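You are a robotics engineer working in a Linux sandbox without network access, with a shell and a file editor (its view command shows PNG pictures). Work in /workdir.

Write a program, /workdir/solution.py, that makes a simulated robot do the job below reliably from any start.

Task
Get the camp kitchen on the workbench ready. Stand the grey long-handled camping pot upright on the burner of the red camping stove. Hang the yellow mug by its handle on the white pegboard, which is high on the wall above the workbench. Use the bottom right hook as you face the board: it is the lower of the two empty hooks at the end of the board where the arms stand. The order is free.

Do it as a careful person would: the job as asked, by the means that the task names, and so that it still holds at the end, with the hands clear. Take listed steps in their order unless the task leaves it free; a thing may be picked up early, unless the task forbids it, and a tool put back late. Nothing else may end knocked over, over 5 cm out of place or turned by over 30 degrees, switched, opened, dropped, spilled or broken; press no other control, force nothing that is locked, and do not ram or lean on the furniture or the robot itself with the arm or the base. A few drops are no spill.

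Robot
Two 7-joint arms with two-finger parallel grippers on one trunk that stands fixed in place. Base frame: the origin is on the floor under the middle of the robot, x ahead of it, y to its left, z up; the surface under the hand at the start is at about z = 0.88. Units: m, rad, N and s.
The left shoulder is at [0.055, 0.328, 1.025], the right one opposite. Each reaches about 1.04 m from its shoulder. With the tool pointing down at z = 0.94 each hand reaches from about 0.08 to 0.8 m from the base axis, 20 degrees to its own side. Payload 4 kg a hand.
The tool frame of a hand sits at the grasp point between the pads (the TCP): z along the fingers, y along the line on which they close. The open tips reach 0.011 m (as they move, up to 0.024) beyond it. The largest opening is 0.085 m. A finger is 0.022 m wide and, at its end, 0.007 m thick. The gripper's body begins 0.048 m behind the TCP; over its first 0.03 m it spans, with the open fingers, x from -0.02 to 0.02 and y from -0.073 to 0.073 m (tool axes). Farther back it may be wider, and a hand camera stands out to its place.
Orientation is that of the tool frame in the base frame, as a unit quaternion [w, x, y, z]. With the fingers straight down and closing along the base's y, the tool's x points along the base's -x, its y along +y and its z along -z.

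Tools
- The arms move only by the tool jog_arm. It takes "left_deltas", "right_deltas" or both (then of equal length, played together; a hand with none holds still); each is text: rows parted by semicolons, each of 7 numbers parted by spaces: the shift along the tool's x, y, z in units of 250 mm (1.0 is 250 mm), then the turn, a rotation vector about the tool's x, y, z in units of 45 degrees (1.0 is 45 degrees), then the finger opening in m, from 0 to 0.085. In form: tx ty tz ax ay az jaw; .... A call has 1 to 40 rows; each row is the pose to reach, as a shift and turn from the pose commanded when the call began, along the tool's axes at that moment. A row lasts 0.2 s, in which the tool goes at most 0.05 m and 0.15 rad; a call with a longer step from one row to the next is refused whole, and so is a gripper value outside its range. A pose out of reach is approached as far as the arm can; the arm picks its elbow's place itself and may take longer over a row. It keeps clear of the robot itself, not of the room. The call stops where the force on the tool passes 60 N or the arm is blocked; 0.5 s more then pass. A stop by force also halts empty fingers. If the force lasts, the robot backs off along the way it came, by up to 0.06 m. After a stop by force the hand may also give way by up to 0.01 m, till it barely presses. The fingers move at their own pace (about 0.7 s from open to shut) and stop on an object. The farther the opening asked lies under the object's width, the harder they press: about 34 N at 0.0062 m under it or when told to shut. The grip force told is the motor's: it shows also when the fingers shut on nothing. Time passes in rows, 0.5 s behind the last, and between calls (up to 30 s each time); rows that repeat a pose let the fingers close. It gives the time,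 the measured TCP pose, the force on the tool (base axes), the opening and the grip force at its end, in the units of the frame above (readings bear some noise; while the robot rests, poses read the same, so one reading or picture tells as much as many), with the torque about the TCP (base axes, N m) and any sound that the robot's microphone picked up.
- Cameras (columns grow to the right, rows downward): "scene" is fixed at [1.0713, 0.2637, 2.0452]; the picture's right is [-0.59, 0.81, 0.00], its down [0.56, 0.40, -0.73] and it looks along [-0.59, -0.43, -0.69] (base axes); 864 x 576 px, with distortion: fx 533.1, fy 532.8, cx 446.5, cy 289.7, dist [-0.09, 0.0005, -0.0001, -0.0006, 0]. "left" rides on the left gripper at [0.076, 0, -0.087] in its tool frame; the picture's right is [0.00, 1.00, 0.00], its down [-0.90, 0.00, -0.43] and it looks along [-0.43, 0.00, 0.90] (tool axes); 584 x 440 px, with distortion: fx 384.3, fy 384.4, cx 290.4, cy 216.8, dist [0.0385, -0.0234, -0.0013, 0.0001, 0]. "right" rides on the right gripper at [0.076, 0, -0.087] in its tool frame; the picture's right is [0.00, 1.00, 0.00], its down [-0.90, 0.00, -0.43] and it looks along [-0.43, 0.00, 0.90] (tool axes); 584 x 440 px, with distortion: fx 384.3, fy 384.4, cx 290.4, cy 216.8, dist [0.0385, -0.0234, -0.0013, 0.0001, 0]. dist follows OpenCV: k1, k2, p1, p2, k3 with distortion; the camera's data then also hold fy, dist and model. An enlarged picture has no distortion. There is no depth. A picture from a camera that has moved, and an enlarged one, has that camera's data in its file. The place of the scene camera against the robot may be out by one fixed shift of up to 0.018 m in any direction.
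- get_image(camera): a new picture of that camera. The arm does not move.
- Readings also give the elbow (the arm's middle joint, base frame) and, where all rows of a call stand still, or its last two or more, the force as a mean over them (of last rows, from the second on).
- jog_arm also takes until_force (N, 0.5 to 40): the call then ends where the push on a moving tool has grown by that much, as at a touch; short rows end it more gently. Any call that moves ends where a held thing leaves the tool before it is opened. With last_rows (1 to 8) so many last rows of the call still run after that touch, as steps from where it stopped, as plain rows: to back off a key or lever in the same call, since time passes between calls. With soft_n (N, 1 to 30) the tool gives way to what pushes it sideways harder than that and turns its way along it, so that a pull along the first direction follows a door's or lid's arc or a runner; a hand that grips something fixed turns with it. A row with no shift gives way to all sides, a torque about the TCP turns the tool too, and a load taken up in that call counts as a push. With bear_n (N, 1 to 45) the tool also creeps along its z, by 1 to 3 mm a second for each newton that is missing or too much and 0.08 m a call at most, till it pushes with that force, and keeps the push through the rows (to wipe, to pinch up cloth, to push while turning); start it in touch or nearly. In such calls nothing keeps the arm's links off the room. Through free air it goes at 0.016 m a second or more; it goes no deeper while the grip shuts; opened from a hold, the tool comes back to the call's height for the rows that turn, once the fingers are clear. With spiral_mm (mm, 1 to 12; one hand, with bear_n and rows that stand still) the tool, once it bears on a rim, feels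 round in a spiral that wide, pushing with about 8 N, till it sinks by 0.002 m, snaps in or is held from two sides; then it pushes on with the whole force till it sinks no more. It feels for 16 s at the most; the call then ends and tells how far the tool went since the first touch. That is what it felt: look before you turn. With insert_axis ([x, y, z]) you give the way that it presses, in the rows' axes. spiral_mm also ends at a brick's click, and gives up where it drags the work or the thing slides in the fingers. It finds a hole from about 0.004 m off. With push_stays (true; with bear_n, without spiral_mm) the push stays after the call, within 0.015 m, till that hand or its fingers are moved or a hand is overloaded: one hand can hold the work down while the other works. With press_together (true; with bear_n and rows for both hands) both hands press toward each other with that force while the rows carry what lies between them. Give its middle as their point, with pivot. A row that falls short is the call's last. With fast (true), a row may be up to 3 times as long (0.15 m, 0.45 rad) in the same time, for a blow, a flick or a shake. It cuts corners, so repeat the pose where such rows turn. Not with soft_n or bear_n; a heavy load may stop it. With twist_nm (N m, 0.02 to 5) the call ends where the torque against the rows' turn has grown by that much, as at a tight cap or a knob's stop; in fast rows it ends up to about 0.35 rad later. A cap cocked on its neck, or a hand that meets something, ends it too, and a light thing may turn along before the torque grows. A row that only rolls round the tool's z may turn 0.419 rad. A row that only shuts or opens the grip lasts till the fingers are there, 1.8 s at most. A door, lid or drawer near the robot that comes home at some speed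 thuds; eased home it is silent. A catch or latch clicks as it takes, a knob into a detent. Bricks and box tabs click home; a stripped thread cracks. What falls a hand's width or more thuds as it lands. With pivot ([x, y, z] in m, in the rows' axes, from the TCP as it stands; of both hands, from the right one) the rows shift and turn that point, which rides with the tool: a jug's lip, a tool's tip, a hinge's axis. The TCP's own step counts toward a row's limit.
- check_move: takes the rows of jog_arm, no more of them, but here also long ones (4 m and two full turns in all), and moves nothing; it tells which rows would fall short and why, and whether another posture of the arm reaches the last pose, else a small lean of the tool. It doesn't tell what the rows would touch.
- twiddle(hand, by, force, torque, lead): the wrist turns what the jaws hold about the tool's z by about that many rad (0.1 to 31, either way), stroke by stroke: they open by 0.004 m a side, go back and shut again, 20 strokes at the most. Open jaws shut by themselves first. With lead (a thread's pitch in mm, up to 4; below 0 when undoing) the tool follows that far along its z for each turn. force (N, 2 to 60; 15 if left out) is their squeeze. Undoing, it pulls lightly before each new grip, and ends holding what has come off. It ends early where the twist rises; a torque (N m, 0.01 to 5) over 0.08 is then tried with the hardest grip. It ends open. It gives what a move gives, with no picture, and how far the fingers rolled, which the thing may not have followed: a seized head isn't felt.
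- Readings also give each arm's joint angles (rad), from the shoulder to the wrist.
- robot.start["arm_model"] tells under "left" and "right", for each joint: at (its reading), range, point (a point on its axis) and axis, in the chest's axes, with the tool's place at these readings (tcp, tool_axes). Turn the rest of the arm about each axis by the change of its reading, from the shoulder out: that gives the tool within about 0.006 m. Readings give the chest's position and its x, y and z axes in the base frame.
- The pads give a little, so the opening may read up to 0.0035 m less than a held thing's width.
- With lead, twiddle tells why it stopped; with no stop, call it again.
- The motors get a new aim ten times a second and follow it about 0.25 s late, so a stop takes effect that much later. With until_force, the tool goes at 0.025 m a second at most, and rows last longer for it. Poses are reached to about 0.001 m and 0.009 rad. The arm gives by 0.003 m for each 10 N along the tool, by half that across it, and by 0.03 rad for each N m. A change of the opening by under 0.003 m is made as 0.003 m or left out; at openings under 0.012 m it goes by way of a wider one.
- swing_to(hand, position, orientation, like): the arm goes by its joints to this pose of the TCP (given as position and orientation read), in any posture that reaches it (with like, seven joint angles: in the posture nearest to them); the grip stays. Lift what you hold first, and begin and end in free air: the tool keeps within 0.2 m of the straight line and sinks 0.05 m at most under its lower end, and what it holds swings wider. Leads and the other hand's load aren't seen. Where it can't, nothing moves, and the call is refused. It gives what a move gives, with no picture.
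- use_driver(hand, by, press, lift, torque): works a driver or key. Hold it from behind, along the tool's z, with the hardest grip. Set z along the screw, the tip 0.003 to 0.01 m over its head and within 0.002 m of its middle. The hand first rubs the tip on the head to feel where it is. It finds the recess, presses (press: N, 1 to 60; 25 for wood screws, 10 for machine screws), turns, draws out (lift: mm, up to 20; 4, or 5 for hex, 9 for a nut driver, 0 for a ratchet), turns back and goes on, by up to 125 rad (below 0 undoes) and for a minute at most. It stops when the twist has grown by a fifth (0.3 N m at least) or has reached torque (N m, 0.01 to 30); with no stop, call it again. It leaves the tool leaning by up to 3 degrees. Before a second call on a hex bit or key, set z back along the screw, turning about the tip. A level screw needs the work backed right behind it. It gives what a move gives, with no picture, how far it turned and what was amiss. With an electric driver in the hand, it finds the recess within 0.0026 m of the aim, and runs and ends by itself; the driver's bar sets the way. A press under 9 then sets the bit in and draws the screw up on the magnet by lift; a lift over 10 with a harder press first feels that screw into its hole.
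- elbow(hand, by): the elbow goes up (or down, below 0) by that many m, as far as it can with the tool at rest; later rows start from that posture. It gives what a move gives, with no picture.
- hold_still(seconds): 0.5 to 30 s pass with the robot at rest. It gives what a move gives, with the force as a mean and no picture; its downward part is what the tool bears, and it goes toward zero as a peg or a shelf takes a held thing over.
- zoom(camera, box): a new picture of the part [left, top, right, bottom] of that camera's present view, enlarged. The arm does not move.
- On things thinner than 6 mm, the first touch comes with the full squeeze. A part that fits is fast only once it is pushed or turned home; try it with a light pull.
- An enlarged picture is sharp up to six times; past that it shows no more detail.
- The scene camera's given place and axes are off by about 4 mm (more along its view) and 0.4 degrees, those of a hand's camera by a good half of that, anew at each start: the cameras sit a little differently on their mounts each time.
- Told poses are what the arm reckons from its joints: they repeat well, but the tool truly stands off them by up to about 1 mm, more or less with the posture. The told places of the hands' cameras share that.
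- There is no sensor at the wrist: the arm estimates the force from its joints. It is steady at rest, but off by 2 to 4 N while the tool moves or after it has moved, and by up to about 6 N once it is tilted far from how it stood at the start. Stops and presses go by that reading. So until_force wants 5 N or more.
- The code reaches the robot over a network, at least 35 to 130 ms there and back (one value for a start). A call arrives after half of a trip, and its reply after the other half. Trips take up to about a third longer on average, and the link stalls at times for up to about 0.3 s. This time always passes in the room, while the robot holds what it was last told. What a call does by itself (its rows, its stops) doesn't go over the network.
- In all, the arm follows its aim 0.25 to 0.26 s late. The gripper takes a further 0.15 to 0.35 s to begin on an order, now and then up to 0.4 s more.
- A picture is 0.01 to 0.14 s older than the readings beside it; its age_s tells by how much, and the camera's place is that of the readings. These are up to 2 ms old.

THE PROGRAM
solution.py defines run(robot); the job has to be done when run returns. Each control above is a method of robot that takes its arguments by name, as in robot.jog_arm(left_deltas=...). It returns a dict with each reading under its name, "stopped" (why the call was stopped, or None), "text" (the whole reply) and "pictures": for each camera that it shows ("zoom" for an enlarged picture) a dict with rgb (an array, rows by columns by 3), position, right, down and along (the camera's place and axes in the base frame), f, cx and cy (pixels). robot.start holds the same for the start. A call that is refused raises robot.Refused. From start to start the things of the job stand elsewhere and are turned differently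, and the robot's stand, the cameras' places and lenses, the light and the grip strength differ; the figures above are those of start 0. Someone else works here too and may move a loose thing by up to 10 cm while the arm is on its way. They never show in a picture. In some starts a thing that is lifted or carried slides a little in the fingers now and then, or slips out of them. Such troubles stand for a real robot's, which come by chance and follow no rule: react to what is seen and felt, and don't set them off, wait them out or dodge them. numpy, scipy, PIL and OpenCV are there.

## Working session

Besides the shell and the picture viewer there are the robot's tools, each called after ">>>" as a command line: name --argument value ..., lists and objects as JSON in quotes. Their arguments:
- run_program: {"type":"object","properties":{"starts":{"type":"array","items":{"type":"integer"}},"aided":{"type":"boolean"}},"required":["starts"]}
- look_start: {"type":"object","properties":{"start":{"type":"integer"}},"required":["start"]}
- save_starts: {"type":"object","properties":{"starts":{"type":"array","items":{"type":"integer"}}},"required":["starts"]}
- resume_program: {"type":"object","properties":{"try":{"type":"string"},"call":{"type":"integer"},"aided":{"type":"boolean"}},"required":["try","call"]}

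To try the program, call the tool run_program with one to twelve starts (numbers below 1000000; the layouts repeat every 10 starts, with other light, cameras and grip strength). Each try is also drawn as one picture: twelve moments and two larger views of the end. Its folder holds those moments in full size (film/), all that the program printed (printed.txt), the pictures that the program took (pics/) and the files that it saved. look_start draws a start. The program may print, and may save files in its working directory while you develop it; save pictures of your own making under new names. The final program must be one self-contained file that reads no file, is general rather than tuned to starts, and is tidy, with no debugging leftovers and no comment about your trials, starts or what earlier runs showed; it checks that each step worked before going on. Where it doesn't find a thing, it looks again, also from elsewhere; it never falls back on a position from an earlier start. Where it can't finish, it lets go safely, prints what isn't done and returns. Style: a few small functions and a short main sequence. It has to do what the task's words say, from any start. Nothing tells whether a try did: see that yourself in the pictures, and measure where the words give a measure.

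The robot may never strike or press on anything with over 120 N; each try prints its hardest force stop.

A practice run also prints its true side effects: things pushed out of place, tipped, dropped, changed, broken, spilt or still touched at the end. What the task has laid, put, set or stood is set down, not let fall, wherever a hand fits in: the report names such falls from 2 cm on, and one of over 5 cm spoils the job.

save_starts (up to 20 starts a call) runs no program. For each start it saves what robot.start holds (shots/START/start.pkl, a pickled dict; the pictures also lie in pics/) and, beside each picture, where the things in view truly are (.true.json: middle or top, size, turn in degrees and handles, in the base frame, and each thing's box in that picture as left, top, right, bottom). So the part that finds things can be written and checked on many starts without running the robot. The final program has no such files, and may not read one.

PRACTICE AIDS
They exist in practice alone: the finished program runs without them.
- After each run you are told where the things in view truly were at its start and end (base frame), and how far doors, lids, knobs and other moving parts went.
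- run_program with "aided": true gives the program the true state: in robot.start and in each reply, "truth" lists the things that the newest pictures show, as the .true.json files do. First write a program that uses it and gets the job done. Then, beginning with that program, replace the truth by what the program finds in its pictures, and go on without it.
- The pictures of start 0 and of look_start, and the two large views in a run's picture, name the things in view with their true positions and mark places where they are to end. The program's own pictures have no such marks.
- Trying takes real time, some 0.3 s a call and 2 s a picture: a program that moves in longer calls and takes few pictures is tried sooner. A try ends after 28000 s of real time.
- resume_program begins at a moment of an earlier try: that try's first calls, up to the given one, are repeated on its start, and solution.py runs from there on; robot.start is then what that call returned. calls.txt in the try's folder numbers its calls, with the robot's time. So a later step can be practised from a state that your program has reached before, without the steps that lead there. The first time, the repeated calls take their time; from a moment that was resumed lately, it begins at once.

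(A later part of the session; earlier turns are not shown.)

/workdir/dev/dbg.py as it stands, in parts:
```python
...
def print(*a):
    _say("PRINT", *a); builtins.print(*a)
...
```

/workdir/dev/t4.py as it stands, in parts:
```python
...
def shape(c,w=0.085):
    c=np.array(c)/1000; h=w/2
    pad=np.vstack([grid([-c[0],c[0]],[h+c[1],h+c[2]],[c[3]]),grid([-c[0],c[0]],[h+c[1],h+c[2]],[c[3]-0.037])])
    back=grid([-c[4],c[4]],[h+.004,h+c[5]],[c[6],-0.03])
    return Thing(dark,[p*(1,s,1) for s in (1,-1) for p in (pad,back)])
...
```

>>> run_program --starts '[110,111,112,113,114,115,116,117,118,119]' --aided false

```text
start 110: the program ran to its end; ended at 394 s after 169 calls; force stops 0; side effects: none; picture: runs/034_start110/film.png
truly, at the start (base frame, m): camping pot middle [0.424, -0.12, 0.923], turned 110.0 degrees; butane table stove trivet top [0.515, -0.41, 0.983], turned 180.0 degrees; mug middle [0.78, -0.139, 0.936], turned -90.0 degrees; bottom right pegboard hook top [0.632, -0.571, 1.553], turned 180.0 degrees; butane table stove knob middle [0.355, -0.271, 0.918], turned to 0.0 degrees (shut 0.0, open 180.0); butane canister middle [0.353, -0.41, 0.922], turned 180.0 degrees; butane table stove canister lock middle [0.333, -0.472, 0.936], slid to 0.0 (shut 0.0, open 0.016); butane table stove middle [0.47, -0.41, 0.931], turned 180.0 degrees; chalk drawer middle [0.384, -0.562, 1.278], slid to 0.0 (shut 0.0, open 0.105); felt pads drawer middle [0.281, -0.562, 1.278], slid to 0.0 (shut 0.0, open 0.105); eyelets drawer middle [0.384, -0.562, 1.346], slid to 0.0 (shut 0.0, open 0.105); rivets drawer middle [0.281, -0.562, 1.346], slid to 0.0 (shut 0.0, open 0.105); empty seltzer can middle [0.58, -0.16, 0.941], turned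 -20.0 degrees; fuses drawer middle [0.384, -0.562, 1.414], slid to 0.0 (shut 0.0, open 0.105); cotters drawer middle [0.178, -0.562, 1.346], slid to 0.0 (shut 0.0, open 0.105); can crusher lever middle [0.731, -0.329, 1.231], turned to 88.0 degrees (shut 0.0, open 88.0)
truly, at the end (base frame, m): camping pot middle [0.458, -0.401, 1.026], turned -100.0 degrees; butane table stove trivet top [0.515, -0.41, 0.983], turned 180.0 degrees; mug middle [0.635, -0.565, 1.509], turned -168.0 degrees; bottom right pegboard hook top [0.632, -0.571, 1.553], turned 180.0 degrees; chalk drawer middle [0.384, -0.562, 1.278], slid to 0.0 (shut 0.0, open 0.105); eyelets drawer middle [0.384, -0.562, 1.346], slid to 0.0 (shut 0.0, open 0.105); felt pads drawer middle [0.281, -0.562, 1.278], slid to 0.0 (shut 0.0, open 0.105); fuses drawer middle [0.384, -0.562, 1.414], slid to 0.0 (shut 0.0, open 0.105); rivets drawer middle [0.281, -0.562, 1.346], slid to 0.0 (shut 0.0, open 0.105); can crusher lever middle [0.731, -0.329, 1.231], turned to 88.0 degrees (shut 0.0, open 88.0); wire nuts drawer middle [0.281, -0.562, 1.414], slid to 0.0 (shut 0.0, open 0.105); screws drawer middle [0.384, -0.562, 1.482], slid to 0.0 (shut 0.0, open 0.105); shims drawer middle [0.178, -0.562, 1.278], slid to 0.0 (shut 0.0, open 0.105); anchors drawer middle [0.281, -0.562, 1.482], slid to 0.0 (shut 0.0, open 0.105); cotters drawer middle [0.178, -0.562, 1.346], slid to 0.0 (shut 0.0, open 0.105); butane table stove middle [0.47, -0.41, 0.931], turned 180.0 degrees
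truly, parts that move: butane table stove knob turns from 0 (shut) to 180 (open) degrees: 0 at the start, 0 to 0 on the way, 0 at the end; butane table stove canister lock slides from 0 (shut) to 16 (open) mm: 0 at the start, 0 to 0 on the way, 0 at the end; chalk drawer slides from 0 (shut) to 105 (open) mm: 0 at the start, 0 to 0 on the way, 0 at the end; felt pads drawer slides from 0 (shut) to 105 (open) mm: 0 at the start, 0 to 0 on the way, 0 at the end; eyelets drawer slides from 0 (shut) to 105 (open) mm: 0 at the start, 0 to 0 on the way, 0 at the end; rivets drawer slides from 0 (shut) to 105 (open) mm: 0 at the start, 0 to 0 on the way, 0 at the end; fuses drawer slides from 0 (shut) to 105 (open) mm: 0 at the start, 0 to 0 on the way, 0 at the end; cotters drawer slides from 0 (shut) to 105 (open) mm: 0 at the start, 0 to 0 on the way, 0 at the end
Setback, standing the pot on the burner: it slid in the fingers

start 111: the program ran to its end; ended at 335 s after 138 calls; force stops 0; side effects: none; picture: runs/034_start111/film.png
truly, at the start (base frame, m): camping pot middle [0.424, -0.12, 0.923], turned 110.0 degrees; butane table stove trivet top [0.515, -0.41, 0.983], turned 180.0 degrees; mug middle [0.78, -0.139, 0.936], turned -90.0 degrees; bottom right pegboard hook top [0.632, -0.571, 1.553], turned 180.0 degrees; butane table stove knob middle [0.355, -0.271, 0.918], turned to 0.0 degrees (shut 0.0, open 180.0); butane canister middle [0.353, -0.41, 0.922], turned 180.0 degrees; butane table stove canister lock middle [0.333, -0.472, 0.936], slid to 0.0 (shut 0.0, open 0.016); butane table stove middle [0.47, -0.41, 0.931], turned 180.0 degrees; chalk drawer middle [0.384, -0.562, 1.278], slid to 0.0 (shut 0.0, open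 0.105); felt pads drawer middle [0.281, -0.562, 1.278], slid to 0.0 (shut 0.0, open 0.105); eyelets drawer middle [0.384, -0.562, 1.346], slid to 0.0 (shut 0.0, open 0.105); rivets drawer middle [0.281, -0.562, 1.346], slid to 0.0 (shut 0.0, open 0.105); empty seltzer can middle [0.58, -0.16, 0.941], turned -20.0 degrees; fuses drawer middle [0.384, -0.562, 1.414], slid to 0.0 (shut 0.0, open 0.105); cotters drawer middle [0.178, -0.562, 1.346], slid to 0.0 (shut 0.0, open 0.105); can crusher lever middle [0.731, -0.329, 1.231], turned to 88.0 degrees (shut 0.0, open 88.0)
truly, at the end (base frame, m): camping pot middle [0.457, -0.4, 1.026], turned -100.0 degrees; butane table stove trivet top [0.515, -0.41, 0.983], turned 180.0 degrees; mug middle [0.635, -0.567, 1.509], turned -179.0 degrees; bottom right pegboard hook top [0.632, -0.571, 1.553], turned 180.0 degrees; chalk drawer middle [0.384, -0.562, 1.278], slid to 0.0 (shut 0.0, open 0.105); eyelets drawer middle [0.384, -0.562, 1.346], slid to 0.0 (shut 0.0, open 0.105); felt pads drawer middle [0.281, -0.562, 1.278], slid to 0.0 (shut 0.0, open 0.105); fuses drawer middle [0.384, -0.562, 1.414], slid to 0.0 (shut 0.0, open 0.105); rivets drawer middle [0.281, -0.562, 1.346], slid to 0.0 (shut 0.0, open 0.105); can crusher lever middle [0.731, -0.329, 1.231], turned to 88.0 degrees (shut 0.0, open 88.0); wire nuts drawer middle [0.281, -0.562, 1.414], slid to 0.0 (shut 0.0, open 0.105); screws drawer middle [0.384, -0.562, 1.482], slid to 0.0 (shut 0.0, open 0.105); shims drawer middle [0.178, -0.562, 1.278], slid to 0.0 (shut 0.0, open 0.105); anchors drawer middle [0.281, -0.562, 1.482], slid to 0.0 (shut 0.0, open 0.105); cotters drawer middle [0.178, -0.562, 1.346], slid to 0.0 (shut 0.0, open 0.105);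 butane table stove middle [0.47, -0.41, 0.931], turned 180.0 degrees
truly, parts that move: butane table stove knob turns from 0 (shut) to 180 (open) degrees: 0 at the start, 0 to 0 on the way, 0 at the end; butane table stove canister lock slides from 0 (shut) to 16 (open) mm: 0 at the start, 0 to 0 on the way, 0 at the end; chalk drawer slides from 0 (shut) to 105 (open) mm: 0 at the start, 0 to 0 on the way, 0 at the end; felt pads drawer slides from 0 (shut) to 105 (open) mm: 0 at the start, 0 to 0 on the way, 0 at the end; eyelets drawer slides from 0 (shut) to 105 (open) mm: 0 at the start, 0 to 0 on the way, 0 at the end; rivets drawer slides from 0 (shut) to 105 (open) mm: 0 at the start, 0 to 0 on the way, 0 at the end; fuses drawer slides from 0 (shut) to 105 (open) mm: 0 at the start, 0 to 0 on the way, 0 at the end; cotters drawer slides from 0 (shut) to 105 (open) mm: 0 at the start, 0 to 0 on the way, 0 at the end

start 112: the program ran to its end; ended at 412 s after 175 calls; force stops 0; side effects: none; picture: runs/034_start112/film.png
truly, at the start (base frame, m): camping pot middle [0.424, -0.17, 0.923], turned 110.0 degrees; butane table stove trivet top [0.515, -0.46, 0.983], turned 180.0 degrees; mug middle [0.78, -0.189, 0.936], turned -90.0 degrees; bottom right pegboard hook top [0.632, -0.621, 1.553], turned 180.0 degrees; butane table stove knob middle [0.355, -0.321, 0.918], turned to 0.0 degrees (shut 0.0, open 180.0); butane canister middle [0.353, -0.46, 0.922], turned 180.0 degrees; butane table stove canister lock middle [0.333, -0.522, 0.936], slid to 0.0 (shut 0.0, open 0.016); butane table stove middle [0.47, -0.46, 0.931], turned 180.0 degrees; empty seltzer can middle [0.58, -0.21, 0.941], turned -20.0 degrees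; chalk drawer middle [0.384, -0.612, 1.278], slid to 0.0 (shut 0.0, open 0.105); empty seltzer can middle [0.58, -0.13, 0.941], turned -90.0 degrees; eyelets drawer middle [0.384, -0.612, 1.346], slid to 0.0 (shut 0.0, open 0.105); rivets drawer middle [0.281, -0.612, 1.346], slid to 0.0 (shut 0.0, open 0.105); can crusher lever middle [0.731, -0.379, 1.231], turned to 88.0 degrees (shut 0.0, open 88.0); can crusher ram middle [0.75, -0.3, 1.108], slid to 0.115 (shut 0.0, open 0.115); fuses drawer middle [0.384, -0.612, 1.414], slid to 0.0 (shut 0.0, open 0.105)
truly, at the end (base frame, m): camping pot middle [0.475, -0.415, 1.026], turned -140.0 degrees; butane table stove trivet top [0.515, -0.46, 0.983], turned 180.0 degrees; mug middle [0.636, -0.612, 1.509], turned -164.0 degrees; bottom right pegboard hook top [0.632, -0.621, 1.553], turned 180.0 degrees; chalk drawer middle [0.384, -0.612, 1.278], slid to 0.0 (shut 0.0, open 0.105); felt pads drawer middle [0.281, -0.612, 1.278], slid to 0.0 (shut 0.0, open 0.105); eyelets drawer middle [0.384, -0.612, 1.346], slid to 0.0 (shut 0.0, open 0.105); rivets drawer middle [0.281, -0.612, 1.346], slid to 0.0 (shut 0.0, open 0.105); fuses drawer middle [0.384, -0.612, 1.414], slid to 0.0 (shut 0.0, open 0.105); butane table stove knob middle [0.355, -0.321, 0.918], turned to 0.0 degrees (shut 0.0, open 180.0); butane canister middle [0.353, -0.46, 0.922], turned 180.0 degrees; shims drawer middle [0.178, -0.612, 1.278], slid to 0.0 (shut 0.0, open 0.105); wire nuts drawer middle [0.281, -0.612, 1.414], slid to 0.0 (shut 0.0, open 0.105); butane table stove canister lock middle [0.333, -0.522, 0.936], slid to 0.0 (shut 0.0, open 0.016); butane table stove middle [0.47, -0.46, 0.931], turned 180.0 degrees; cotters drawer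 middle [0.178, -0.612, 1.346], slid to 0.0 (shut 0.0, open 0.105)
truly, parts that move: butane table stove knob turns from 0 (shut) to 180 (open) degrees: 0 at the start, 0 to 0 on the way, 0 at the end; butane table stove canister lock slides from 0 (shut) to 16 (open) mm: 0 at the start, 0 to 0 on the way, 0 at the end; chalk drawer slides from 0 (shut) to 105 (open) mm: 0 at the start, 0 to 0 on the way, 0 at the end; eyelets drawer slides from 0 (shut) to 105 (open) mm: 0 at the start, 0 to 0 on the way, 0 at the end; rivets drawer slides from 0 (shut) to 105 (open) mm: 0 at the start, 0 to 0 on the way, 0 at the end; can crusher lever turns from 0 (shut) to 88 (open) degrees: 88 at the start, 88 to 88 on the way, 88 at the end; can crusher ram slides from 0 (shut) to 115 (open) mm: 115 at the start, 115 to 115 on the way, 115 at the end; fuses drawer slides from 0 (shut) to 105 (open) mm: 0 at the start, 0 to 0 on the way, 0 at the end
Setback, hanging the mug: it slipped out of the fingers
Setback, hanging the mug: it slipped out of the fingers

start 113: the program ran to its end; ended at 407 s after 175 calls; force stops 0; side effects: none; picture: runs/034_start113/film.png
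truly, at the start (base frame, m): camping pot middle [0.474, -0.12, 0.923], turned 110.0 degrees; butane table stove trivet top [0.565, -0.41, 0.983], turned 180.0 degrees; mug middle [0.83, -0.139, 0.936], turned -90.0 degrees; bottom right pegboard hook top [0.682, -0.571, 1.553], turned 180.0 degrees; butane table stove knob middle [0.405, -0.271, 0.918], turned to 0.0 degrees (shut 0.0, open 180.0); butane canister middle [0.403, -0.41, 0.922], turned 180.0 degrees; butane table stove canister lock middle [0.383, -0.472, 0.936], slid to 0.0 (shut 0.0, open 0.016); felt pads drawer middle [0.331, -0.562, 1.278], slid to 0.0 (shut 0.0, open 0.105); chalk drawer middle [0.434, -0.562, 1.278], slid to 0.0 (shut 0.0, open 0.105); butane table stove middle [0.52, -0.41, 0.931], turned 180.0 degrees; shims drawer middle [0.228, -0.562, 1.278], slid to 0.0 (shut 0.0, open 0.105); rivets drawer middle [0.331, -0.562, 1.346], slid to 0.0 (shut 0.0, open 0.105); eyelets drawer middle [0.434, -0.562, 1.346], slid to 0.0 (shut 0.0, open 0.105); cotters drawer middle [0.228, -0.562, 1.346], slid to 0.0 (shut 0.0, open 0.105); empty seltzer can middle [0.63, -0.16, 0.941], turned -20.0 degrees; wire nuts drawer middle [0.331, -0.562, 1.414], slid to 0.0 (shut 0.0, open 0.105)
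truly, at the end (base frame, m): camping pot middle [0.509, -0.398, 1.026], turned -99.0 degrees; butane table stove trivet top [0.565, -0.41, 0.983], turned 180.0 degrees; mug middle [0.685, -0.564, 1.509], turned -174.0 degrees; bottom right pegboard hook top [0.682, -0.571, 1.553], turned 180.0 degrees; chalk drawer middle [0.434, -0.562, 1.278], slid to 0.0 (shut 0.0, open 0.105); eyelets drawer middle [0.434, -0.562, 1.346], slid to 0.0 (shut 0.0, open 0.105); felt pads drawer middle [0.331, -0.562, 1.278], slid to 0.0 (shut 0.0, open 0.105); fuses drawer middle [0.434, -0.562, 1.414], slid to 0.0 (shut 0.0, open 0.105); rivets drawer middle [0.331, -0.562, 1.346], slid to 0.0 (shut 0.0, open 0.105); can crusher lever middle [0.781, -0.329, 1.231], turned to 88.0 degrees (shut 0.0, open 88.0); wire nuts drawer middle [0.331, -0.562, 1.414], slid to 0.0 (shut 0.0, open 0.105); screws drawer middle [0.434, -0.562, 1.482], slid to 0.0 (shut 0.0, open 0.105); shims drawer middle [0.228, -0.562, 1.278], slid to 0.0 (shut 0.0, open 0.105); cotters drawer middle [0.228, -0.562, 1.346], slid to 0.0 (shut 0.0, open 0.105); anchors drawer middle [0.331, -0.562, 1.482], slid to 0.0 (shut 0.0, open 0.105); butane canister middle [0.403, -0.41, 0.922], turned 180.0 degrees
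truly, parts that move: butane table stove knob turns from 0 (shut) to 180 (open) degrees: 0 at the start, 0 to 0 on the way, 0 at the end; butane table stove canister lock slides from 0 (shut) to 16 (open) mm: 0 at the start, 0 to 0 on the way, 0 at the end; felt pads drawer slides from 0 (shut) to 105 (open) mm: 0 at the start, 0 to 0 on the way, 0 at the end; chalk drawer slides from 0 (shut) to 105 (open) mm: 0 at the start, 0 to 0 on the way, 0 at the end; shims drawer slides from 0 (shut) to 105 (open) mm: 0 at the start, 0 to 0 on the way, 0 at the end; rivets drawer slides from 0 (shut) to 105 (open) mm: 0 at the start, 0 to 0 on the way, 0 at the end; eyelets drawer slides from 0 (shut) to 105 (open) mm: 0 at the start, 0 to 0 on the way, 0 at the end; cotters drawer slides from 0 (shut) to 105 (open) mm: 0 at the start, 0 to 0 on the way, 0 at the end
Setback, hanging the mug: it slipped out of the fingers
Setback, hanging the mug: it slipped out of the fingers

start 114: the program ran to its end; ended at 381 s after 157 calls; force stops 0; side effects: none; picture: runs/034_start114/film.png
truly, at the start (base frame, m): camping pot middle [0.424, -0.12, 0.923], turned 110.0 degrees; butane table stove trivet top [0.515, -0.41, 0.983], turned 180.0 degrees; mug middle [0.78, -0.139, 0.936], turned -90.0 degrees; bottom right pegboard hook top [0.632, -0.571, 1.553], turned 180.0 degrees; butane table stove knob middle [0.355, -0.271, 0.918], turned to 0.0 degrees (shut 0.0, open 180.0); butane canister middle [0.353, -0.41, 0.922], turned 180.0 degrees; butane table stove canister lock middle [0.333, -0.472, 0.936], slid to 0.0 (shut 0.0, open 0.016); butane table stove middle [0.47, -0.41, 0.931], turned 180.0 degrees; chalk drawer middle [0.384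, -0.562, 1.278], slid to 0.0 (shut 0.0, open 0.105); felt pads drawer middle [0.281, -0.562, 1.278], slid to 0.0 (shut 0.0, open 0.105); eyelets drawer middle [0.384, -0.562, 1.346], slid to 0.0 (shut 0.0, open 0.105); rivets drawer middle [0.281, -0.562, 1.346], slid to 0.0 (shut 0.0, open 0.105); empty seltzer can middle [0.58, -0.16, 0.941], turned -20.0 degrees; shims drawer middle [0.178, -0.562, 1.278], slid to 0.0 (shut 0.0, open 0.105); fuses drawer middle [0.384, -0.562, 1.414], slid to 0.0 (shut 0.0, open 0.105); cotters drawer middle [0.178, -0.562, 1.346], slid to 0.0 (shut 0.0, open 0.105)
truly, at the end (base frame, m): camping pot middle [0.457, -0.4, 1.026], turned -100.0 degrees; butane table stove trivet top [0.515, -0.41, 0.983], turned 180.0 degrees; mug middle [0.637, -0.568, 1.509], turned -26.0 degrees; bottom right pegboard hook top [0.632, -0.571, 1.553], turned 180.0 degrees; chalk drawer middle [0.384, -0.562, 1.278], slid to 0.0 (shut 0.0, open 0.105); eyelets drawer middle [0.384, -0.562, 1.346], slid to 0.0 (shut 0.0, open 0.105); felt pads drawer middle [0.281, -0.562, 1.278], slid to 0.0 (shut 0.0, open 0.105); fuses drawer middle [0.384, -0.562, 1.414], slid to 0.0 (shut 0.0, open 0.105); rivets drawer middle [0.281, -0.562, 1.346], slid to 0.0 (shut 0.0, open 0.105); can crusher lever middle [0.731, -0.329, 1.231], turned to 88.0 degrees (shut 0.0, open 88.0); wire nuts drawer middle [0.281, -0.562, 1.414], slid to 0.0 (shut 0.0, open 0.105); screws drawer middle [0.384, -0.562, 1.482], slid to 0.0 (shut 0.0, open 0.105); shims drawer middle [0.178, -0.562, 1.278], slid to 0.0 (shut 0.0, open 0.105); anchors drawer middle [0.281, -0.562, 1.482], slid to 0.0 (shut 0.0, open 0.105); cotters drawer middle [0.178, -0.562, 1.346], slid to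 0.0 (shut 0.0, open 0.105); braces drawer middle [0.384, -0.562, 1.55], slid to 0.0 (shut 0.0, open 0.105)
truly, parts that move: butane table stove knob turns from 0 (shut) to 180 (open) degrees: 0 at the start, 0 to 0 on the way, 0 at the end; butane table stove canister lock slides from 0 (shut) to 16 (open) mm: 0 at the start, 0 to 0 on the way, 0 at the end; chalk drawer slides from 0 (shut) to 105 (open) mm: 0 at the start, 0 to 0 on the way, 0 at the end; felt pads drawer slides from 0 (shut) to 105 (open) mm: 0 at the start, 0 to 0 on the way, 0 at the end; eyelets drawer slides from 0 (shut) to 105 (open) mm: 0 at the start, 0 to 0 on the way, 0 at the end; rivets drawer slides from 0 (shut) to 105 (open) mm: 0 at the start, 0 to 0 on the way, 0 at the end; shims drawer slides from 0 (shut) to 105 (open) mm: 0 at the start, 0 to 0 on the way, 0 at the end; fuses drawer slides from 0 (shut) to 105 (open) mm: 0 at the start, 0 to 0 on the way, 0 at the end
Setback, hanging the mug: it is not where it was

start 115: the program ran to its end; ended at 381 s after 163 calls; force stops 0; side effects: none; picture: runs/034_start115/film.png
truly, at the start (base frame, m): camping pot middle [0.474, -0.22, 0.923], turned 110.0 degrees; butane table stove trivet top [0.565, -0.51, 0.983], turned 180.0 degrees; mug middle [0.83, -0.239, 0.936], turned -90.0 degrees; bottom right pegboard hook top [0.682, -0.671, 1.553], turned 180.0 degrees; butane table stove knob middle [0.405, -0.371, 0.918], turned to 0.0 degrees (shut 0.0, open 180.0); butane canister middle [0.403, -0.51, 0.922], turned 180.0 degrees; butane table stove canister lock middle [0.383, -0.572, 0.936], slid to 0.0 (shut 0.0, open 0.016); butane table stove middle [0.52, -0.51, 0.931], turned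 180.0 degrees; empty seltzer can middle [0.63, -0.26, 0.941], turned -20.0 degrees; empty seltzer can middle [0.63, -0.18, 0.941], turned -90.0 degrees; felt pads drawer middle [0.331, -0.662, 1.278], slid to 0.0 (shut 0.0, open 0.105); chalk drawer middle [0.434, -0.662, 1.278], slid to 0.0 (shut 0.0, open 0.105); shims drawer middle [0.228, -0.662, 1.278], slid to 0.0 (shut 0.0, open 0.105); rivets drawer middle [0.331, -0.662, 1.346], slid to 0.0 (shut 0.0, open 0.105); eyelets drawer middle [0.434, -0.662, 1.346], slid to 0.0 (shut 0.0, open 0.105); cotters drawer middle [0.228, -0.662, 1.346], slid to 0.0 (shut 0.0, open 0.105)
truly, at the end (base frame, m): camping pot middle [0.51, -0.498, 1.026], turned -100.0 degrees; butane table stove trivet top [0.565, -0.51, 0.983], turned 180.0 degrees; mug middle [0.687, -0.666, 1.509], turned 13.0 degrees; bottom right pegboard hook top [0.682, -0.671, 1.553], turned 180.0 degrees; butane table stove knob middle [0.405, -0.371, 0.918], turned to 0.0 degrees (shut 0.0, open 180.0); chalk drawer middle [0.434, -0.662, 1.278], slid to 0.0 (shut 0.0, open 0.105); can crusher lever middle [0.781, -0.429, 1.231], turned to 88.0 degrees (shut 0.0, open 88.0); eyelets drawer middle [0.434, -0.662, 1.346], slid to 0.0 (shut 0.0, open 0.105); felt pads drawer middle [0.331, -0.662, 1.278], slid to 0.0 (shut 0.0, open 0.105); butane canister middle [0.403, -0.51, 0.922], turned 180.0 degrees; butane table stove middle [0.52, -0.51, 0.931], turned 180.0 degrees; empty seltzer can middle [0.63, -0.26, 0.941], turned -20.0 degrees; can crusher ram middle [0.8, -0.35, 1.108], slid to 0.115 (shut 0.0, open 0.115); rivets drawer middle [0.331, -0.662, 1.346], slid to 0.0 (shut 0.0, open 0.105); butane table stove canister lock middle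 [0.383, -0.572, 0.936], slid to 0.0 (shut 0.0, open 0.016); fuses drawer middle [0.434, -0.662, 1.414], slid to 0.0 (shut 0.0, open 0.105)
truly, parts that move: butane table stove knob turns from 0 (shut) to 180 (open) degrees: 0 at the start, 0 to 0 on the way, 0 at the end; butane table stove canister lock slides from 0 (shut) to 16 (open) mm: 0 at the start, 0 to 0 on the way, 0 at the end; felt pads drawer slides from 0 (shut) to 105 (open) mm: 0 at the start, 0 to 0 on the way, 0 at the end; chalk drawer slides from 0 (shut) to 105 (open) mm: 0 at the start, 0 to 0 on the way, 0 at the end; shims drawer slides from 0 (shut) to 105 (open) mm: 0 at the start, 0 to 0 on the way, 0 at the end; rivets drawer slides from 0 (shut) to 105 (open) mm: 0 at the start, 0 to 0 on the way, 0 at the end; eyelets drawer slides from 0 (shut) to 105 (open) mm: 0 at the start, 0 to 0 on the way, 0 at the end; cotters drawer slides from 0 (shut) to 105 (open) mm: 0 at the start, 0 to 0 on the way, 0 at the end
Setback, hanging the mug: it slid in the fingers

start 116: the program ran to its end; ended at 356 s after 151 calls; force stops 0; side effects: none; picture: runs/034_start116/film.png
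truly, at the start (base frame, m): camping pot middle [0.424, -0.12, 0.923], turned 110.0 degrees; butane table stove trivet top [0.515, -0.41, 0.983], turned 180.0 degrees; mug middle [0.78, -0.139, 0.936], turned -90.0 degrees; bottom right pegboard hook top [0.632, -0.571, 1.553], turned 180.0 degrees; butane table stove knob middle [0.355, -0.271, 0.918], turned to 0.0 degrees (shut 0.0, open 180.0); butane canister middle [0.353, -0.41, 0.922], turned 180.0 degrees; butane table stove canister lock middle [0.333, -0.472, 0.936], slid to 0.0 (shut 0.0, open 0.016); butane table stove middle [0.47, -0.41, 0.931], turned 180.0 degrees; chalk drawer middle [0.384, -0.562, 1.278], slid to 0.0 (shut 0.0, open 0.105); felt pads drawer middle [0.281, -0.562, 1.278], slid to 0.0 (shut 0.0, open 0.105); eyelets drawer middle [0.384, -0.562, 1.346], slid to 0.0 (shut 0.0, open 0.105); rivets drawer middle [0.281, -0.562, 1.346], slid to 0.0 (shut 0.0, open 0.105); empty seltzer can middle [0.58, -0.16, 0.941], turned -20.0 degrees; fuses drawer middle [0.384, -0.562, 1.414], slid to 0.0 (shut 0.0, open 0.105); cotters drawer middle [0.178, -0.562, 1.346], slid to 0.0 (shut 0.0, open 0.105); can crusher lever middle [0.731, -0.329, 1.231], turned to 88.0 degrees (shut 0.0, open 88.0)
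truly, at the end (base frame, m): camping pot middle [0.458, -0.399, 1.026], turned -100.0 degrees; butane table stove trivet top [0.515, -0.41, 0.983], turned 180.0 degrees; mug middle [0.637, -0.563, 1.509], turned -28.0 degrees; bottom right pegboard hook top [0.632, -0.571, 1.553], turned 180.0 degrees; chalk drawer middle [0.384, -0.562, 1.278], slid to 0.0 (shut 0.0, open 0.105); eyelets drawer middle [0.384, -0.562, 1.346], slid to 0.0 (shut 0.0, open 0.105); felt pads drawer middle [0.281, -0.562, 1.278], slid to 0.0 (shut 0.0, open 0.105); fuses drawer middle [0.384, -0.562, 1.414], slid to 0.0 (shut 0.0, open 0.105); rivets drawer middle [0.281, -0.562, 1.346], slid to 0.0 (shut 0.0, open 0.105); can crusher lever middle [0.731, -0.329, 1.231], turned to 88.0 degrees (shut 0.0, open 88.0); wire nuts drawer middle [0.281, -0.562, 1.414], slid to 0.0 (shut 0.0, open 0.105); screws drawer middle [0.384, -0.562, 1.482], slid to 0.0 (shut 0.0, open 0.105); shims drawer middle [0.178, -0.562, 1.278], slid to 0.0 (shut 0.0, open 0.105); anchors drawer middle [0.281, -0.562, 1.482], slid to 0.0 (shut 0.0, open 0.105); cotters drawer middle [0.178, -0.562, 1.346], slid to 0.0 (shut 0.0, open 0.105); butane table stove middle [0.47, -0.41, 0.931], turned 180.0 degrees
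truly, parts that move: butane table stove knob turns from 0 (shut) to 180 (open) degrees: 0 at the start, 0 to 0 on the way, 0 at the end; butane table stove canister lock slides from 0 (shut) to 16 (open) mm: 0 at the start, 0 to 0 on the way, 0 at the end; chalk drawer slides from 0 (shut) to 105 (open) mm: 0 at the start, 0 to 0 on the way, 0 at the end; felt pads drawer slides from 0 (shut) to 105 (open) mm: 0 at the start, 0 to 0 on the way, 0 at the end; eyelets drawer slides from 0 (shut) to 105 (open) mm: 0 at the start, 0 to 0 on the way, 0 at the end; rivets drawer slides from 0 (shut) to 105 (open) mm: 0 at the start, 0 to 0 on the way, 0 at the end; fuses drawer slides from 0 (shut) to 105 (open) mm: 0 at the start, 0 to 0 on the way, 0 at the end; cotters drawer slides from 0 (shut) to 105 (open) mm: 0 at the start, 0 to 0 on the way, 0 at the end
Setback, hanging the mug: it is not where it was

start 117: the program ran to its end; ended at 337 s after 137 calls; force stops 0; side effects: none; picture: runs/034_start117/film.png
truly, at the start (base frame, m): camping pot middle [0.474, -0.17, 0.923], turned 110.0 degrees; butane table stove trivet top [0.565, -0.46, 0.983], turned 180.0 degrees; mug middle [0.83, -0.189, 0.936], turned -90.0 degrees; bottom right pegboard hook top [0.682, -0.621, 1.553], turned 180.0 degrees; butane table stove knob middle [0.405, -0.321, 0.918], turned to 0.0 degrees (shut 0.0, open 180.0); butane canister middle [0.403, -0.46, 0.922], turned 180.0 degrees; butane table stove canister lock middle [0.383, -0.522, 0.936], slid to 0.0 (shut 0.0, open 0.016); butane table stove middle [0.52, -0.46, 0.931], turned 180.0 degrees; felt pads drawer middle [0.331, -0.612, 1.278], slid to 0.0 (shut 0.0, open 0.105); chalk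 drawer middle [0.434, -0.612, 1.278], slid to 0.0 (shut 0.0, open 0.105); empty seltzer can middle [0.63, -0.21, 0.941], turned -20.0 degrees; shims drawer middle [0.228, -0.612, 1.278], slid to 0.0 (shut 0.0, open 0.105); rivets drawer middle [0.331, -0.612, 1.346], slid to 0.0 (shut 0.0, open 0.105); eyelets drawer middle [0.434, -0.612, 1.346], slid to 0.0 (shut 0.0, open 0.105); empty seltzer can middle [0.63, -0.13, 0.941], turned -90.0 degrees; cotters drawer middle [0.228, -0.612, 1.346], slid to 0.0 (shut 0.0, open 0.105)
truly, at the end (base frame, m): camping pot middle [0.527, -0.417, 1.026], turned -140.0 degrees; butane table stove trivet top [0.565, -0.46, 0.983], turned 180.0 degrees; mug middle [0.686, -0.617, 1.509], turned -140.0 degrees; bottom right pegboard hook top [0.682, -0.621, 1.553], turned 180.0 degrees; chalk drawer middle [0.434, -0.612, 1.278], slid to 0.0 (shut 0.0, open 0.105); eyelets drawer middle [0.434, -0.612, 1.346], slid to 0.0 (shut 0.0, open 0.105); felt pads drawer middle [0.331, -0.612, 1.278], slid to 0.0 (shut 0.0, open 0.105); rivets drawer middle [0.331, -0.612, 1.346], slid to 0.0 (shut 0.0, open 0.105); fuses drawer middle [0.434, -0.612, 1.414], slid to 0.0 (shut 0.0, open 0.105); wire nuts drawer middle [0.331, -0.612, 1.414], slid to 0.0 (shut 0.0, open 0.105); shims drawer middle [0.228, -0.612, 1.278], slid to 0.0 (shut 0.0, open 0.105); butane table stove knob middle [0.405, -0.321, 0.918], turned to 0.0 degrees (shut 0.0, open 180.0); butane canister middle [0.403, -0.46, 0.922], turned 180.0 degrees; can crusher lever middle [0.781, -0.379, 1.231], turned to 88.0 degrees (shut 0.0, open 88.0); butane table stove canister lock middle [0.383, -0.522, 0.936], slid to 0.0 (shut 0.0, open 0.016); butane table stove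 middle [0.52, -0.46, 0.931], turned 180.0 degrees
truly, parts that move: butane table stove knob turns from 0 (shut) to 180 (open) degrees: 0 at the start, 0 to 0 on the way, 0 at the end; butane table stove canister lock slides from 0 (shut) to 16 (open) mm: 0 at the start, 0 to 0 on the way, 0 at the end; felt pads drawer slides from 0 (shut) to 105 (open) mm: 0 at the start, 0 to 0 on the way, 0 at the end; chalk drawer slides from 0 (shut) to 105 (open) mm: 0 at the start, 0 to 0 on the way, 0 at the end; shims drawer slides from 0 (shut) to 105 (open) mm: 0 at the start, 0 to 0 on the way, 0 at the end; rivets drawer slides from 0 (shut) to 105 (open) mm: 0 at the start, 0 to 0 on the way, 0 at the end; eyelets drawer slides from 0 (shut) to 105 (open) mm: 0 at the start, 0 to 0 on the way, 0 at the end; cotters drawer slides from 0 (shut) to 105 (open) mm: 0 at the start, 0 to 0 on the way, 0 at the end

start 118: the program ran to its end; ended at 332 s after 136 calls; force stops 0; side effects: none; picture: runs/034_start118/film.png
truly, at the start (base frame, m): camping pot middle [0.424, -0.12, 0.923], turned 110.0 degrees; butane table stove trivet top [0.515, -0.41, 0.983], turned 180.0 degrees; mug middle [0.78, -0.139, 0.936], turned -90.0 degrees; bottom right pegboard hook top [0.632, -0.571, 1.553], turned 180.0 degrees; butane table stove knob middle [0.355, -0.271, 0.918], turned to 0.0 degrees (shut 0.0, open 180.0); butane canister middle [0.353, -0.41, 0.922], turned 180.0 degrees; butane table stove canister lock middle [0.333, -0.472, 0.936], slid to 0.0 (shut 0.0, open 0.016); butane table stove middle [0.47, -0.41, 0.931], turned 180.0 degrees; chalk drawer middle [0.384, -0.562, 1.278], slid to 0.0 (shut 0.0, open 0.105); felt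 pads drawer middle [0.281, -0.562, 1.278], slid to 0.0 (shut 0.0, open 0.105); eyelets drawer middle [0.384, -0.562, 1.346], slid to 0.0 (shut 0.0, open 0.105); rivets drawer middle [0.281, -0.562, 1.346], slid to 0.0 (shut 0.0, open 0.105); empty seltzer can middle [0.58, -0.16, 0.941], turned -20.0 degrees; shims drawer middle [0.178, -0.562, 1.278], slid to 0.0 (shut 0.0, open 0.105); fuses drawer middle [0.384, -0.562, 1.414], slid to 0.0 (shut 0.0, open 0.105); cotters drawer middle [0.178, -0.562, 1.346], slid to 0.0 (shut 0.0, open 0.105)
truly, at the end (base frame, m): camping pot middle [0.459, -0.398, 1.026], turned -100.0 degrees; butane table stove trivet top [0.515, -0.41, 0.983], turned 180.0 degrees; mug middle [0.637, -0.566, 1.509], turned -20.0 degrees; bottom right pegboard hook top [0.632, -0.571, 1.553], turned 180.0 degrees; chalk drawer middle [0.384, -0.562, 1.278], slid to 0.0 (shut 0.0, open 0.105); eyelets drawer middle [0.384, -0.562, 1.346], slid to 0.0 (shut 0.0, open 0.105); fuses drawer middle [0.384, -0.562, 1.414], slid to 0.0 (shut 0.0, open 0.105); felt pads drawer middle [0.281, -0.562, 1.278], slid to 0.0 (shut 0.0, open 0.105); rivets drawer middle [0.281, -0.562, 1.346], slid to 0.0 (shut 0.0, open 0.105); can crusher lever middle [0.731, -0.329, 1.231], turned to 88.0 degrees (shut 0.0, open 88.0); wire nuts drawer middle [0.281, -0.562, 1.414], slid to 0.0 (shut 0.0, open 0.105); screws drawer middle [0.384, -0.562, 1.482], slid to 0.0 (shut 0.0, open 0.105); shims drawer middle [0.178, -0.562, 1.278], slid to 0.0 (shut 0.0, open 0.105); anchors drawer middle [0.281, -0.562, 1.482], slid to 0.0 (shut 0.0, open 0.105); cotters drawer middle [0.178, -0.562, 1.346], slid to 0.0 (shut 0.0, open 0.105); butane table stove middle [0.47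, -0.41, 0.931], turned 180.0 degrees
truly, parts that move: butane table stove knob turns from 0 (shut) to 180 (open) degrees: 0 at the start, 0 to 0 on the way, 0 at the end; butane table stove canister lock slides from 0 (shut) to 16 (open) mm: 0 at the start, 0 to 0 on the way, 0 at the end; chalk drawer slides from 0 (shut) to 105 (open) mm: 0 at the start, 0 to 0 on the way, 0 at the end; felt pads drawer slides from 0 (shut) to 105 (open) mm: 0 at the start, 0 to 0 on the way, 0 at the end; eyelets drawer slides from 0 (shut) to 105 (open) mm: 0 at the start, 0 to 0 on the way, 0 at the end; rivets drawer slides from 0 (shut) to 105 (open) mm: 0 at the start, 0 to 0 on the way, 0 at the end; shims drawer slides from 0 (shut) to 105 (open) mm: 0 at the start, 0 to 0 on the way, 0 at the end; fuses drawer slides from 0 (shut) to 105 (open) mm: 0 at the start, 0 to 0 on the way, 0 at the end

start 119: the program ran to its end; ended at 328 s after 137 calls; force stops 0; side effects: none; picture: runs/034_start119/film.png
truly, at the start (base frame, m): camping pot middle [0.424, -0.12, 0.923], turned 110.0 degrees; butane table stove trivet top [0.515, -0.41, 0.983], turned 180.0 degrees; mug middle [0.78, -0.139, 0.936], turned -90.0 degrees; bottom right pegboard hook top [0.632, -0.571, 1.553], turned 180.0 degrees; butane table stove knob middle [0.355, -0.271, 0.918], turned to 0.0 degrees (shut 0.0, open 180.0); butane canister middle [0.353, -0.41, 0.922], turned 180.0 degrees; butane table stove canister lock middle [0.333, -0.472, 0.936], slid to 0.0 (shut 0.0, open 0.016); butane table stove middle [0.47, -0.41, 0.931], turned 180.0 degrees; chalk drawer middle [0.384, -0.562, 1.278], slid to 0.0 (shut 0.0, open 0.105); eyelets drawer middle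 [0.384, -0.562, 1.346], slid to 0.0 (shut 0.0, open 0.105); rivets drawer middle [0.281, -0.562, 1.346], slid to 0.0 (shut 0.0, open 0.105); empty seltzer can middle [0.58, -0.16, 0.941], turned -20.0 degrees; fuses drawer middle [0.384, -0.562, 1.414], slid to 0.0 (shut 0.0, open 0.105); cotters drawer middle [0.178, -0.562, 1.346], slid to 0.0 (shut 0.0, open 0.105); can crusher lever middle [0.731, -0.329, 1.231], turned to 88.0 degrees (shut 0.0, open 88.0); wire nuts drawer middle [0.281, -0.562, 1.414], slid to 0.0 (shut 0.0, open 0.105)
truly, at the end (base frame, m): camping pot middle [0.458, -0.397, 1.026], turned -100.0 degrees; butane table stove trivet top [0.515, -0.41, 0.983], turned 180.0 degrees; mug middle [0.636, -0.564, 1.509], turned -163.0 degrees; bottom right pegboard hook top [0.632, -0.571, 1.553], turned 180.0 degrees; chalk drawer middle [0.384, -0.562, 1.278], slid to 0.0 (shut 0.0, open 0.105); eyelets drawer middle [0.384, -0.562, 1.346], slid to 0.0 (shut 0.0, open 0.105); fuses drawer middle [0.384, -0.562, 1.414], slid to 0.0 (shut 0.0, open 0.105); felt pads drawer middle [0.281, -0.562, 1.278], slid to 0.0 (shut 0.0, open 0.105); rivets drawer middle [0.281, -0.562, 1.346], slid to 0.0 (shut 0.0, open 0.105); can crusher lever middle [0.731, -0.329, 1.231], turned to 88.0 degrees (shut 0.0, open 88.0); wire nuts drawer middle [0.281, -0.562, 1.414], slid to 0.0 (shut 0.0, open 0.105); screws drawer middle [0.384, -0.562, 1.482], slid to 0.0 (shut 0.0, open 0.105); shims drawer middle [0.178, -0.562, 1.278], slid to 0.0 (shut 0.0, open 0.105); anchors drawer middle [0.281, -0.562, 1.482], slid to 0.0 (shut 0.0, open 0.105); cotters drawer middle [0.178, -0.562, 1.346], slid to 0.0 (shut 0.0, open 0.105); butane table stove middle [0.47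, -0.41, 0.931], turned 180.0 degrees
truly, parts that move: butane table stove knob turns from 0 (shut) to 180 (open) degrees: 0 at the start, 0 to 0 on the way, 0 at the end; butane table stove canister lock slides from 0 (shut) to 16 (open) mm: 0 at the start, 0 to 0 on the way, 0 at the end; chalk drawer slides from 0 (shut) to 105 (open) mm: 0 at the start, 0 to 0 on the way, 0 at the end; eyelets drawer slides from 0 (shut) to 105 (open) mm: 0 at the start, 0 to 0 on the way, 0 at the end; rivets drawer slides from 0 (shut) to 105 (open) mm: 0 at the start, 0 to 0 on the way, 0 at the end; fuses drawer slides from 0 (shut) to 105 (open) mm: 0 at the start, 0 to 0 on the way, 0 at the end; cotters drawer slides from 0 (shut) to 105 (open) mm: 0 at the start, 0 to 0 on the way, 0 at the end; can crusher lever turns from 0 (shut) to 88 (open) degrees: 88 at the start, 88 to 88 on the way, 88 at the end
```

```bash
cd /workdir; cp solution.py dev/final_v2.py; python - <<'E'
import cv2,glob,numpy as np
tiles=[]
for d in sorted(glob.glob('runs/034_*')):
    im=cv2.imread(sorted(glob.glob(d+'/film/*'))[-1]); h,w=im.shape[:2]
    c=im[int(.1*h):int(.85*h),int(.22*w):int(.58*w)]
    c=cv2.resize(c,(330,460),interpolation=cv2.INTER_CUBIC); cv2.putText(c,d[-3:],(4,18),0,.6,(255,0,255),2); tiles.append(c)
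print(h,w)
cv2.imwrite('/tmp/end.png',np.vstack([np.hstack(tiles[:5]),np.hstack(tiles[5:])]))
E=[(.458,-.401,-100,.515,-.41),(.457,-.4,-100,.515,-.41),(.475,-.415,-140,.515,-.46),(.509,-.398,-99,.565,-.41),(.457,-.4,-100,.515,-.41),(.51,-.498,-100,.565,-.51),(.458,-.399,-100,.515,-.41),(.527,-.417,-140,.565,-.46),(.459,-.398,-100,.515,-.41),(.458,-.397,-100,.515,-.41)]
print([round(1000*np.hypot(x-.0563*np.cos(np.radians(a-90))-bx,y-.0563*np.sin(np.radians(a-90))-by),1) for x,y,a,bx,by in E])
E
```

```text
400 640
[np.float64(1.7), np.float64(2.6), np.float64(4.2), np.float64(3.2), np.float64(2.6), np.float64(2.3), np.float64(2.0), np.float64(1.8), np.float64(2.3), np.float64(3.6)]
```

View /tmp/end.png

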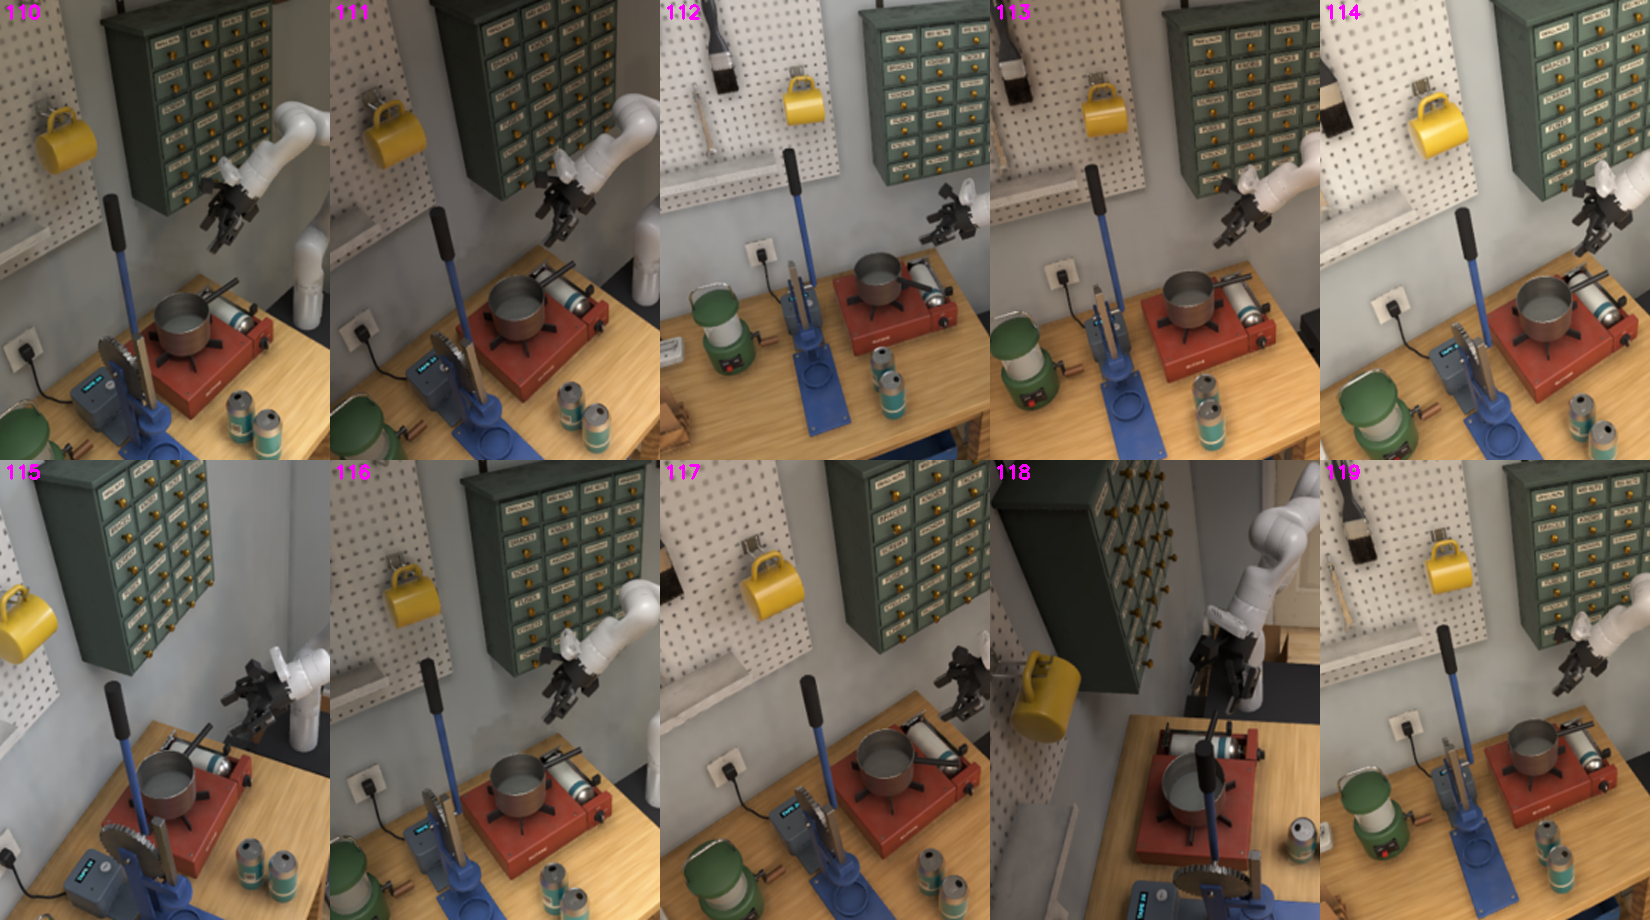

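```bash
cd /workdir; cmp solution.py runs/034_start119/solution.py && echo identical; awk 'length>120' solution.py | wc -l; grep -n -i "truth\|pickle\|debug\|trial\|start [0-9]\|layout\|TODO" solution.py; grep -n "#" solution.py | grep -v "# ---"; grep "^import\|^from" solution.py; tail -32 solution.py
```

```text
identical
0
119:        self.inside, self.outside = inside, outside  # sample points for a quick search
120:        self.heights, self.falls = heights, list(falls)  # where its origin may be, and how it may lie
from collections import defaultdict
from contextlib import suppress
import cv2
import numpy as np
from numpy.linalg import inv, norm
from scipy.ndimage import binary_closing, binary_opening, distance_transform_edt, gaussian_filter1d
from scipy.optimize import minimize
from scipy.sparse import diags
from scipy.sparse.csgraph import dijkstra
from scipy.spatial.transform import Rotation

# ---------------------------------------------------------------- the job

def persist(arm, what, step, *arguments):
    """Repeats a step, each time from a new look, until it has a result; None if it cannot be done."""
    reason = "too many tries went wrong"
    for _ in range(25):
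        try:
            result = step(arm, *arguments)
            if result is not False:
                return result
        except (Setback, arm.robot.Refused) as setback:
            print(f"Setback, {what}: {setback}")
            back_off(arm)
        except Hopeless as hopeless:
            reason = hopeless
            break
    print(f"NOT DONE, {what}: {reason}")
    return None


def run(robot):
    arm = Arm(robot)
    hook = persist(arm, "finding the hook", find_hook)
    pot_stands = persist(arm, "standing the pot on the burner", stand_pot)
    if hook is None or not pot_stands:
        print("NOT DONE, hanging the mug: that needs the hook, and the room where the pot stood")
        return
    spot = arm.places[POT][0][:3, 3] * (1, 1, 0) + 0.03 * X + BENCH * Z
    if persist(arm, "hanging the mug", hang_mug, hook, spot):
        persist(arm, "leaving the wall", Arm.swing, BELOW_WALL)
    persist(arm, "checking the pot", stand_pot)
```

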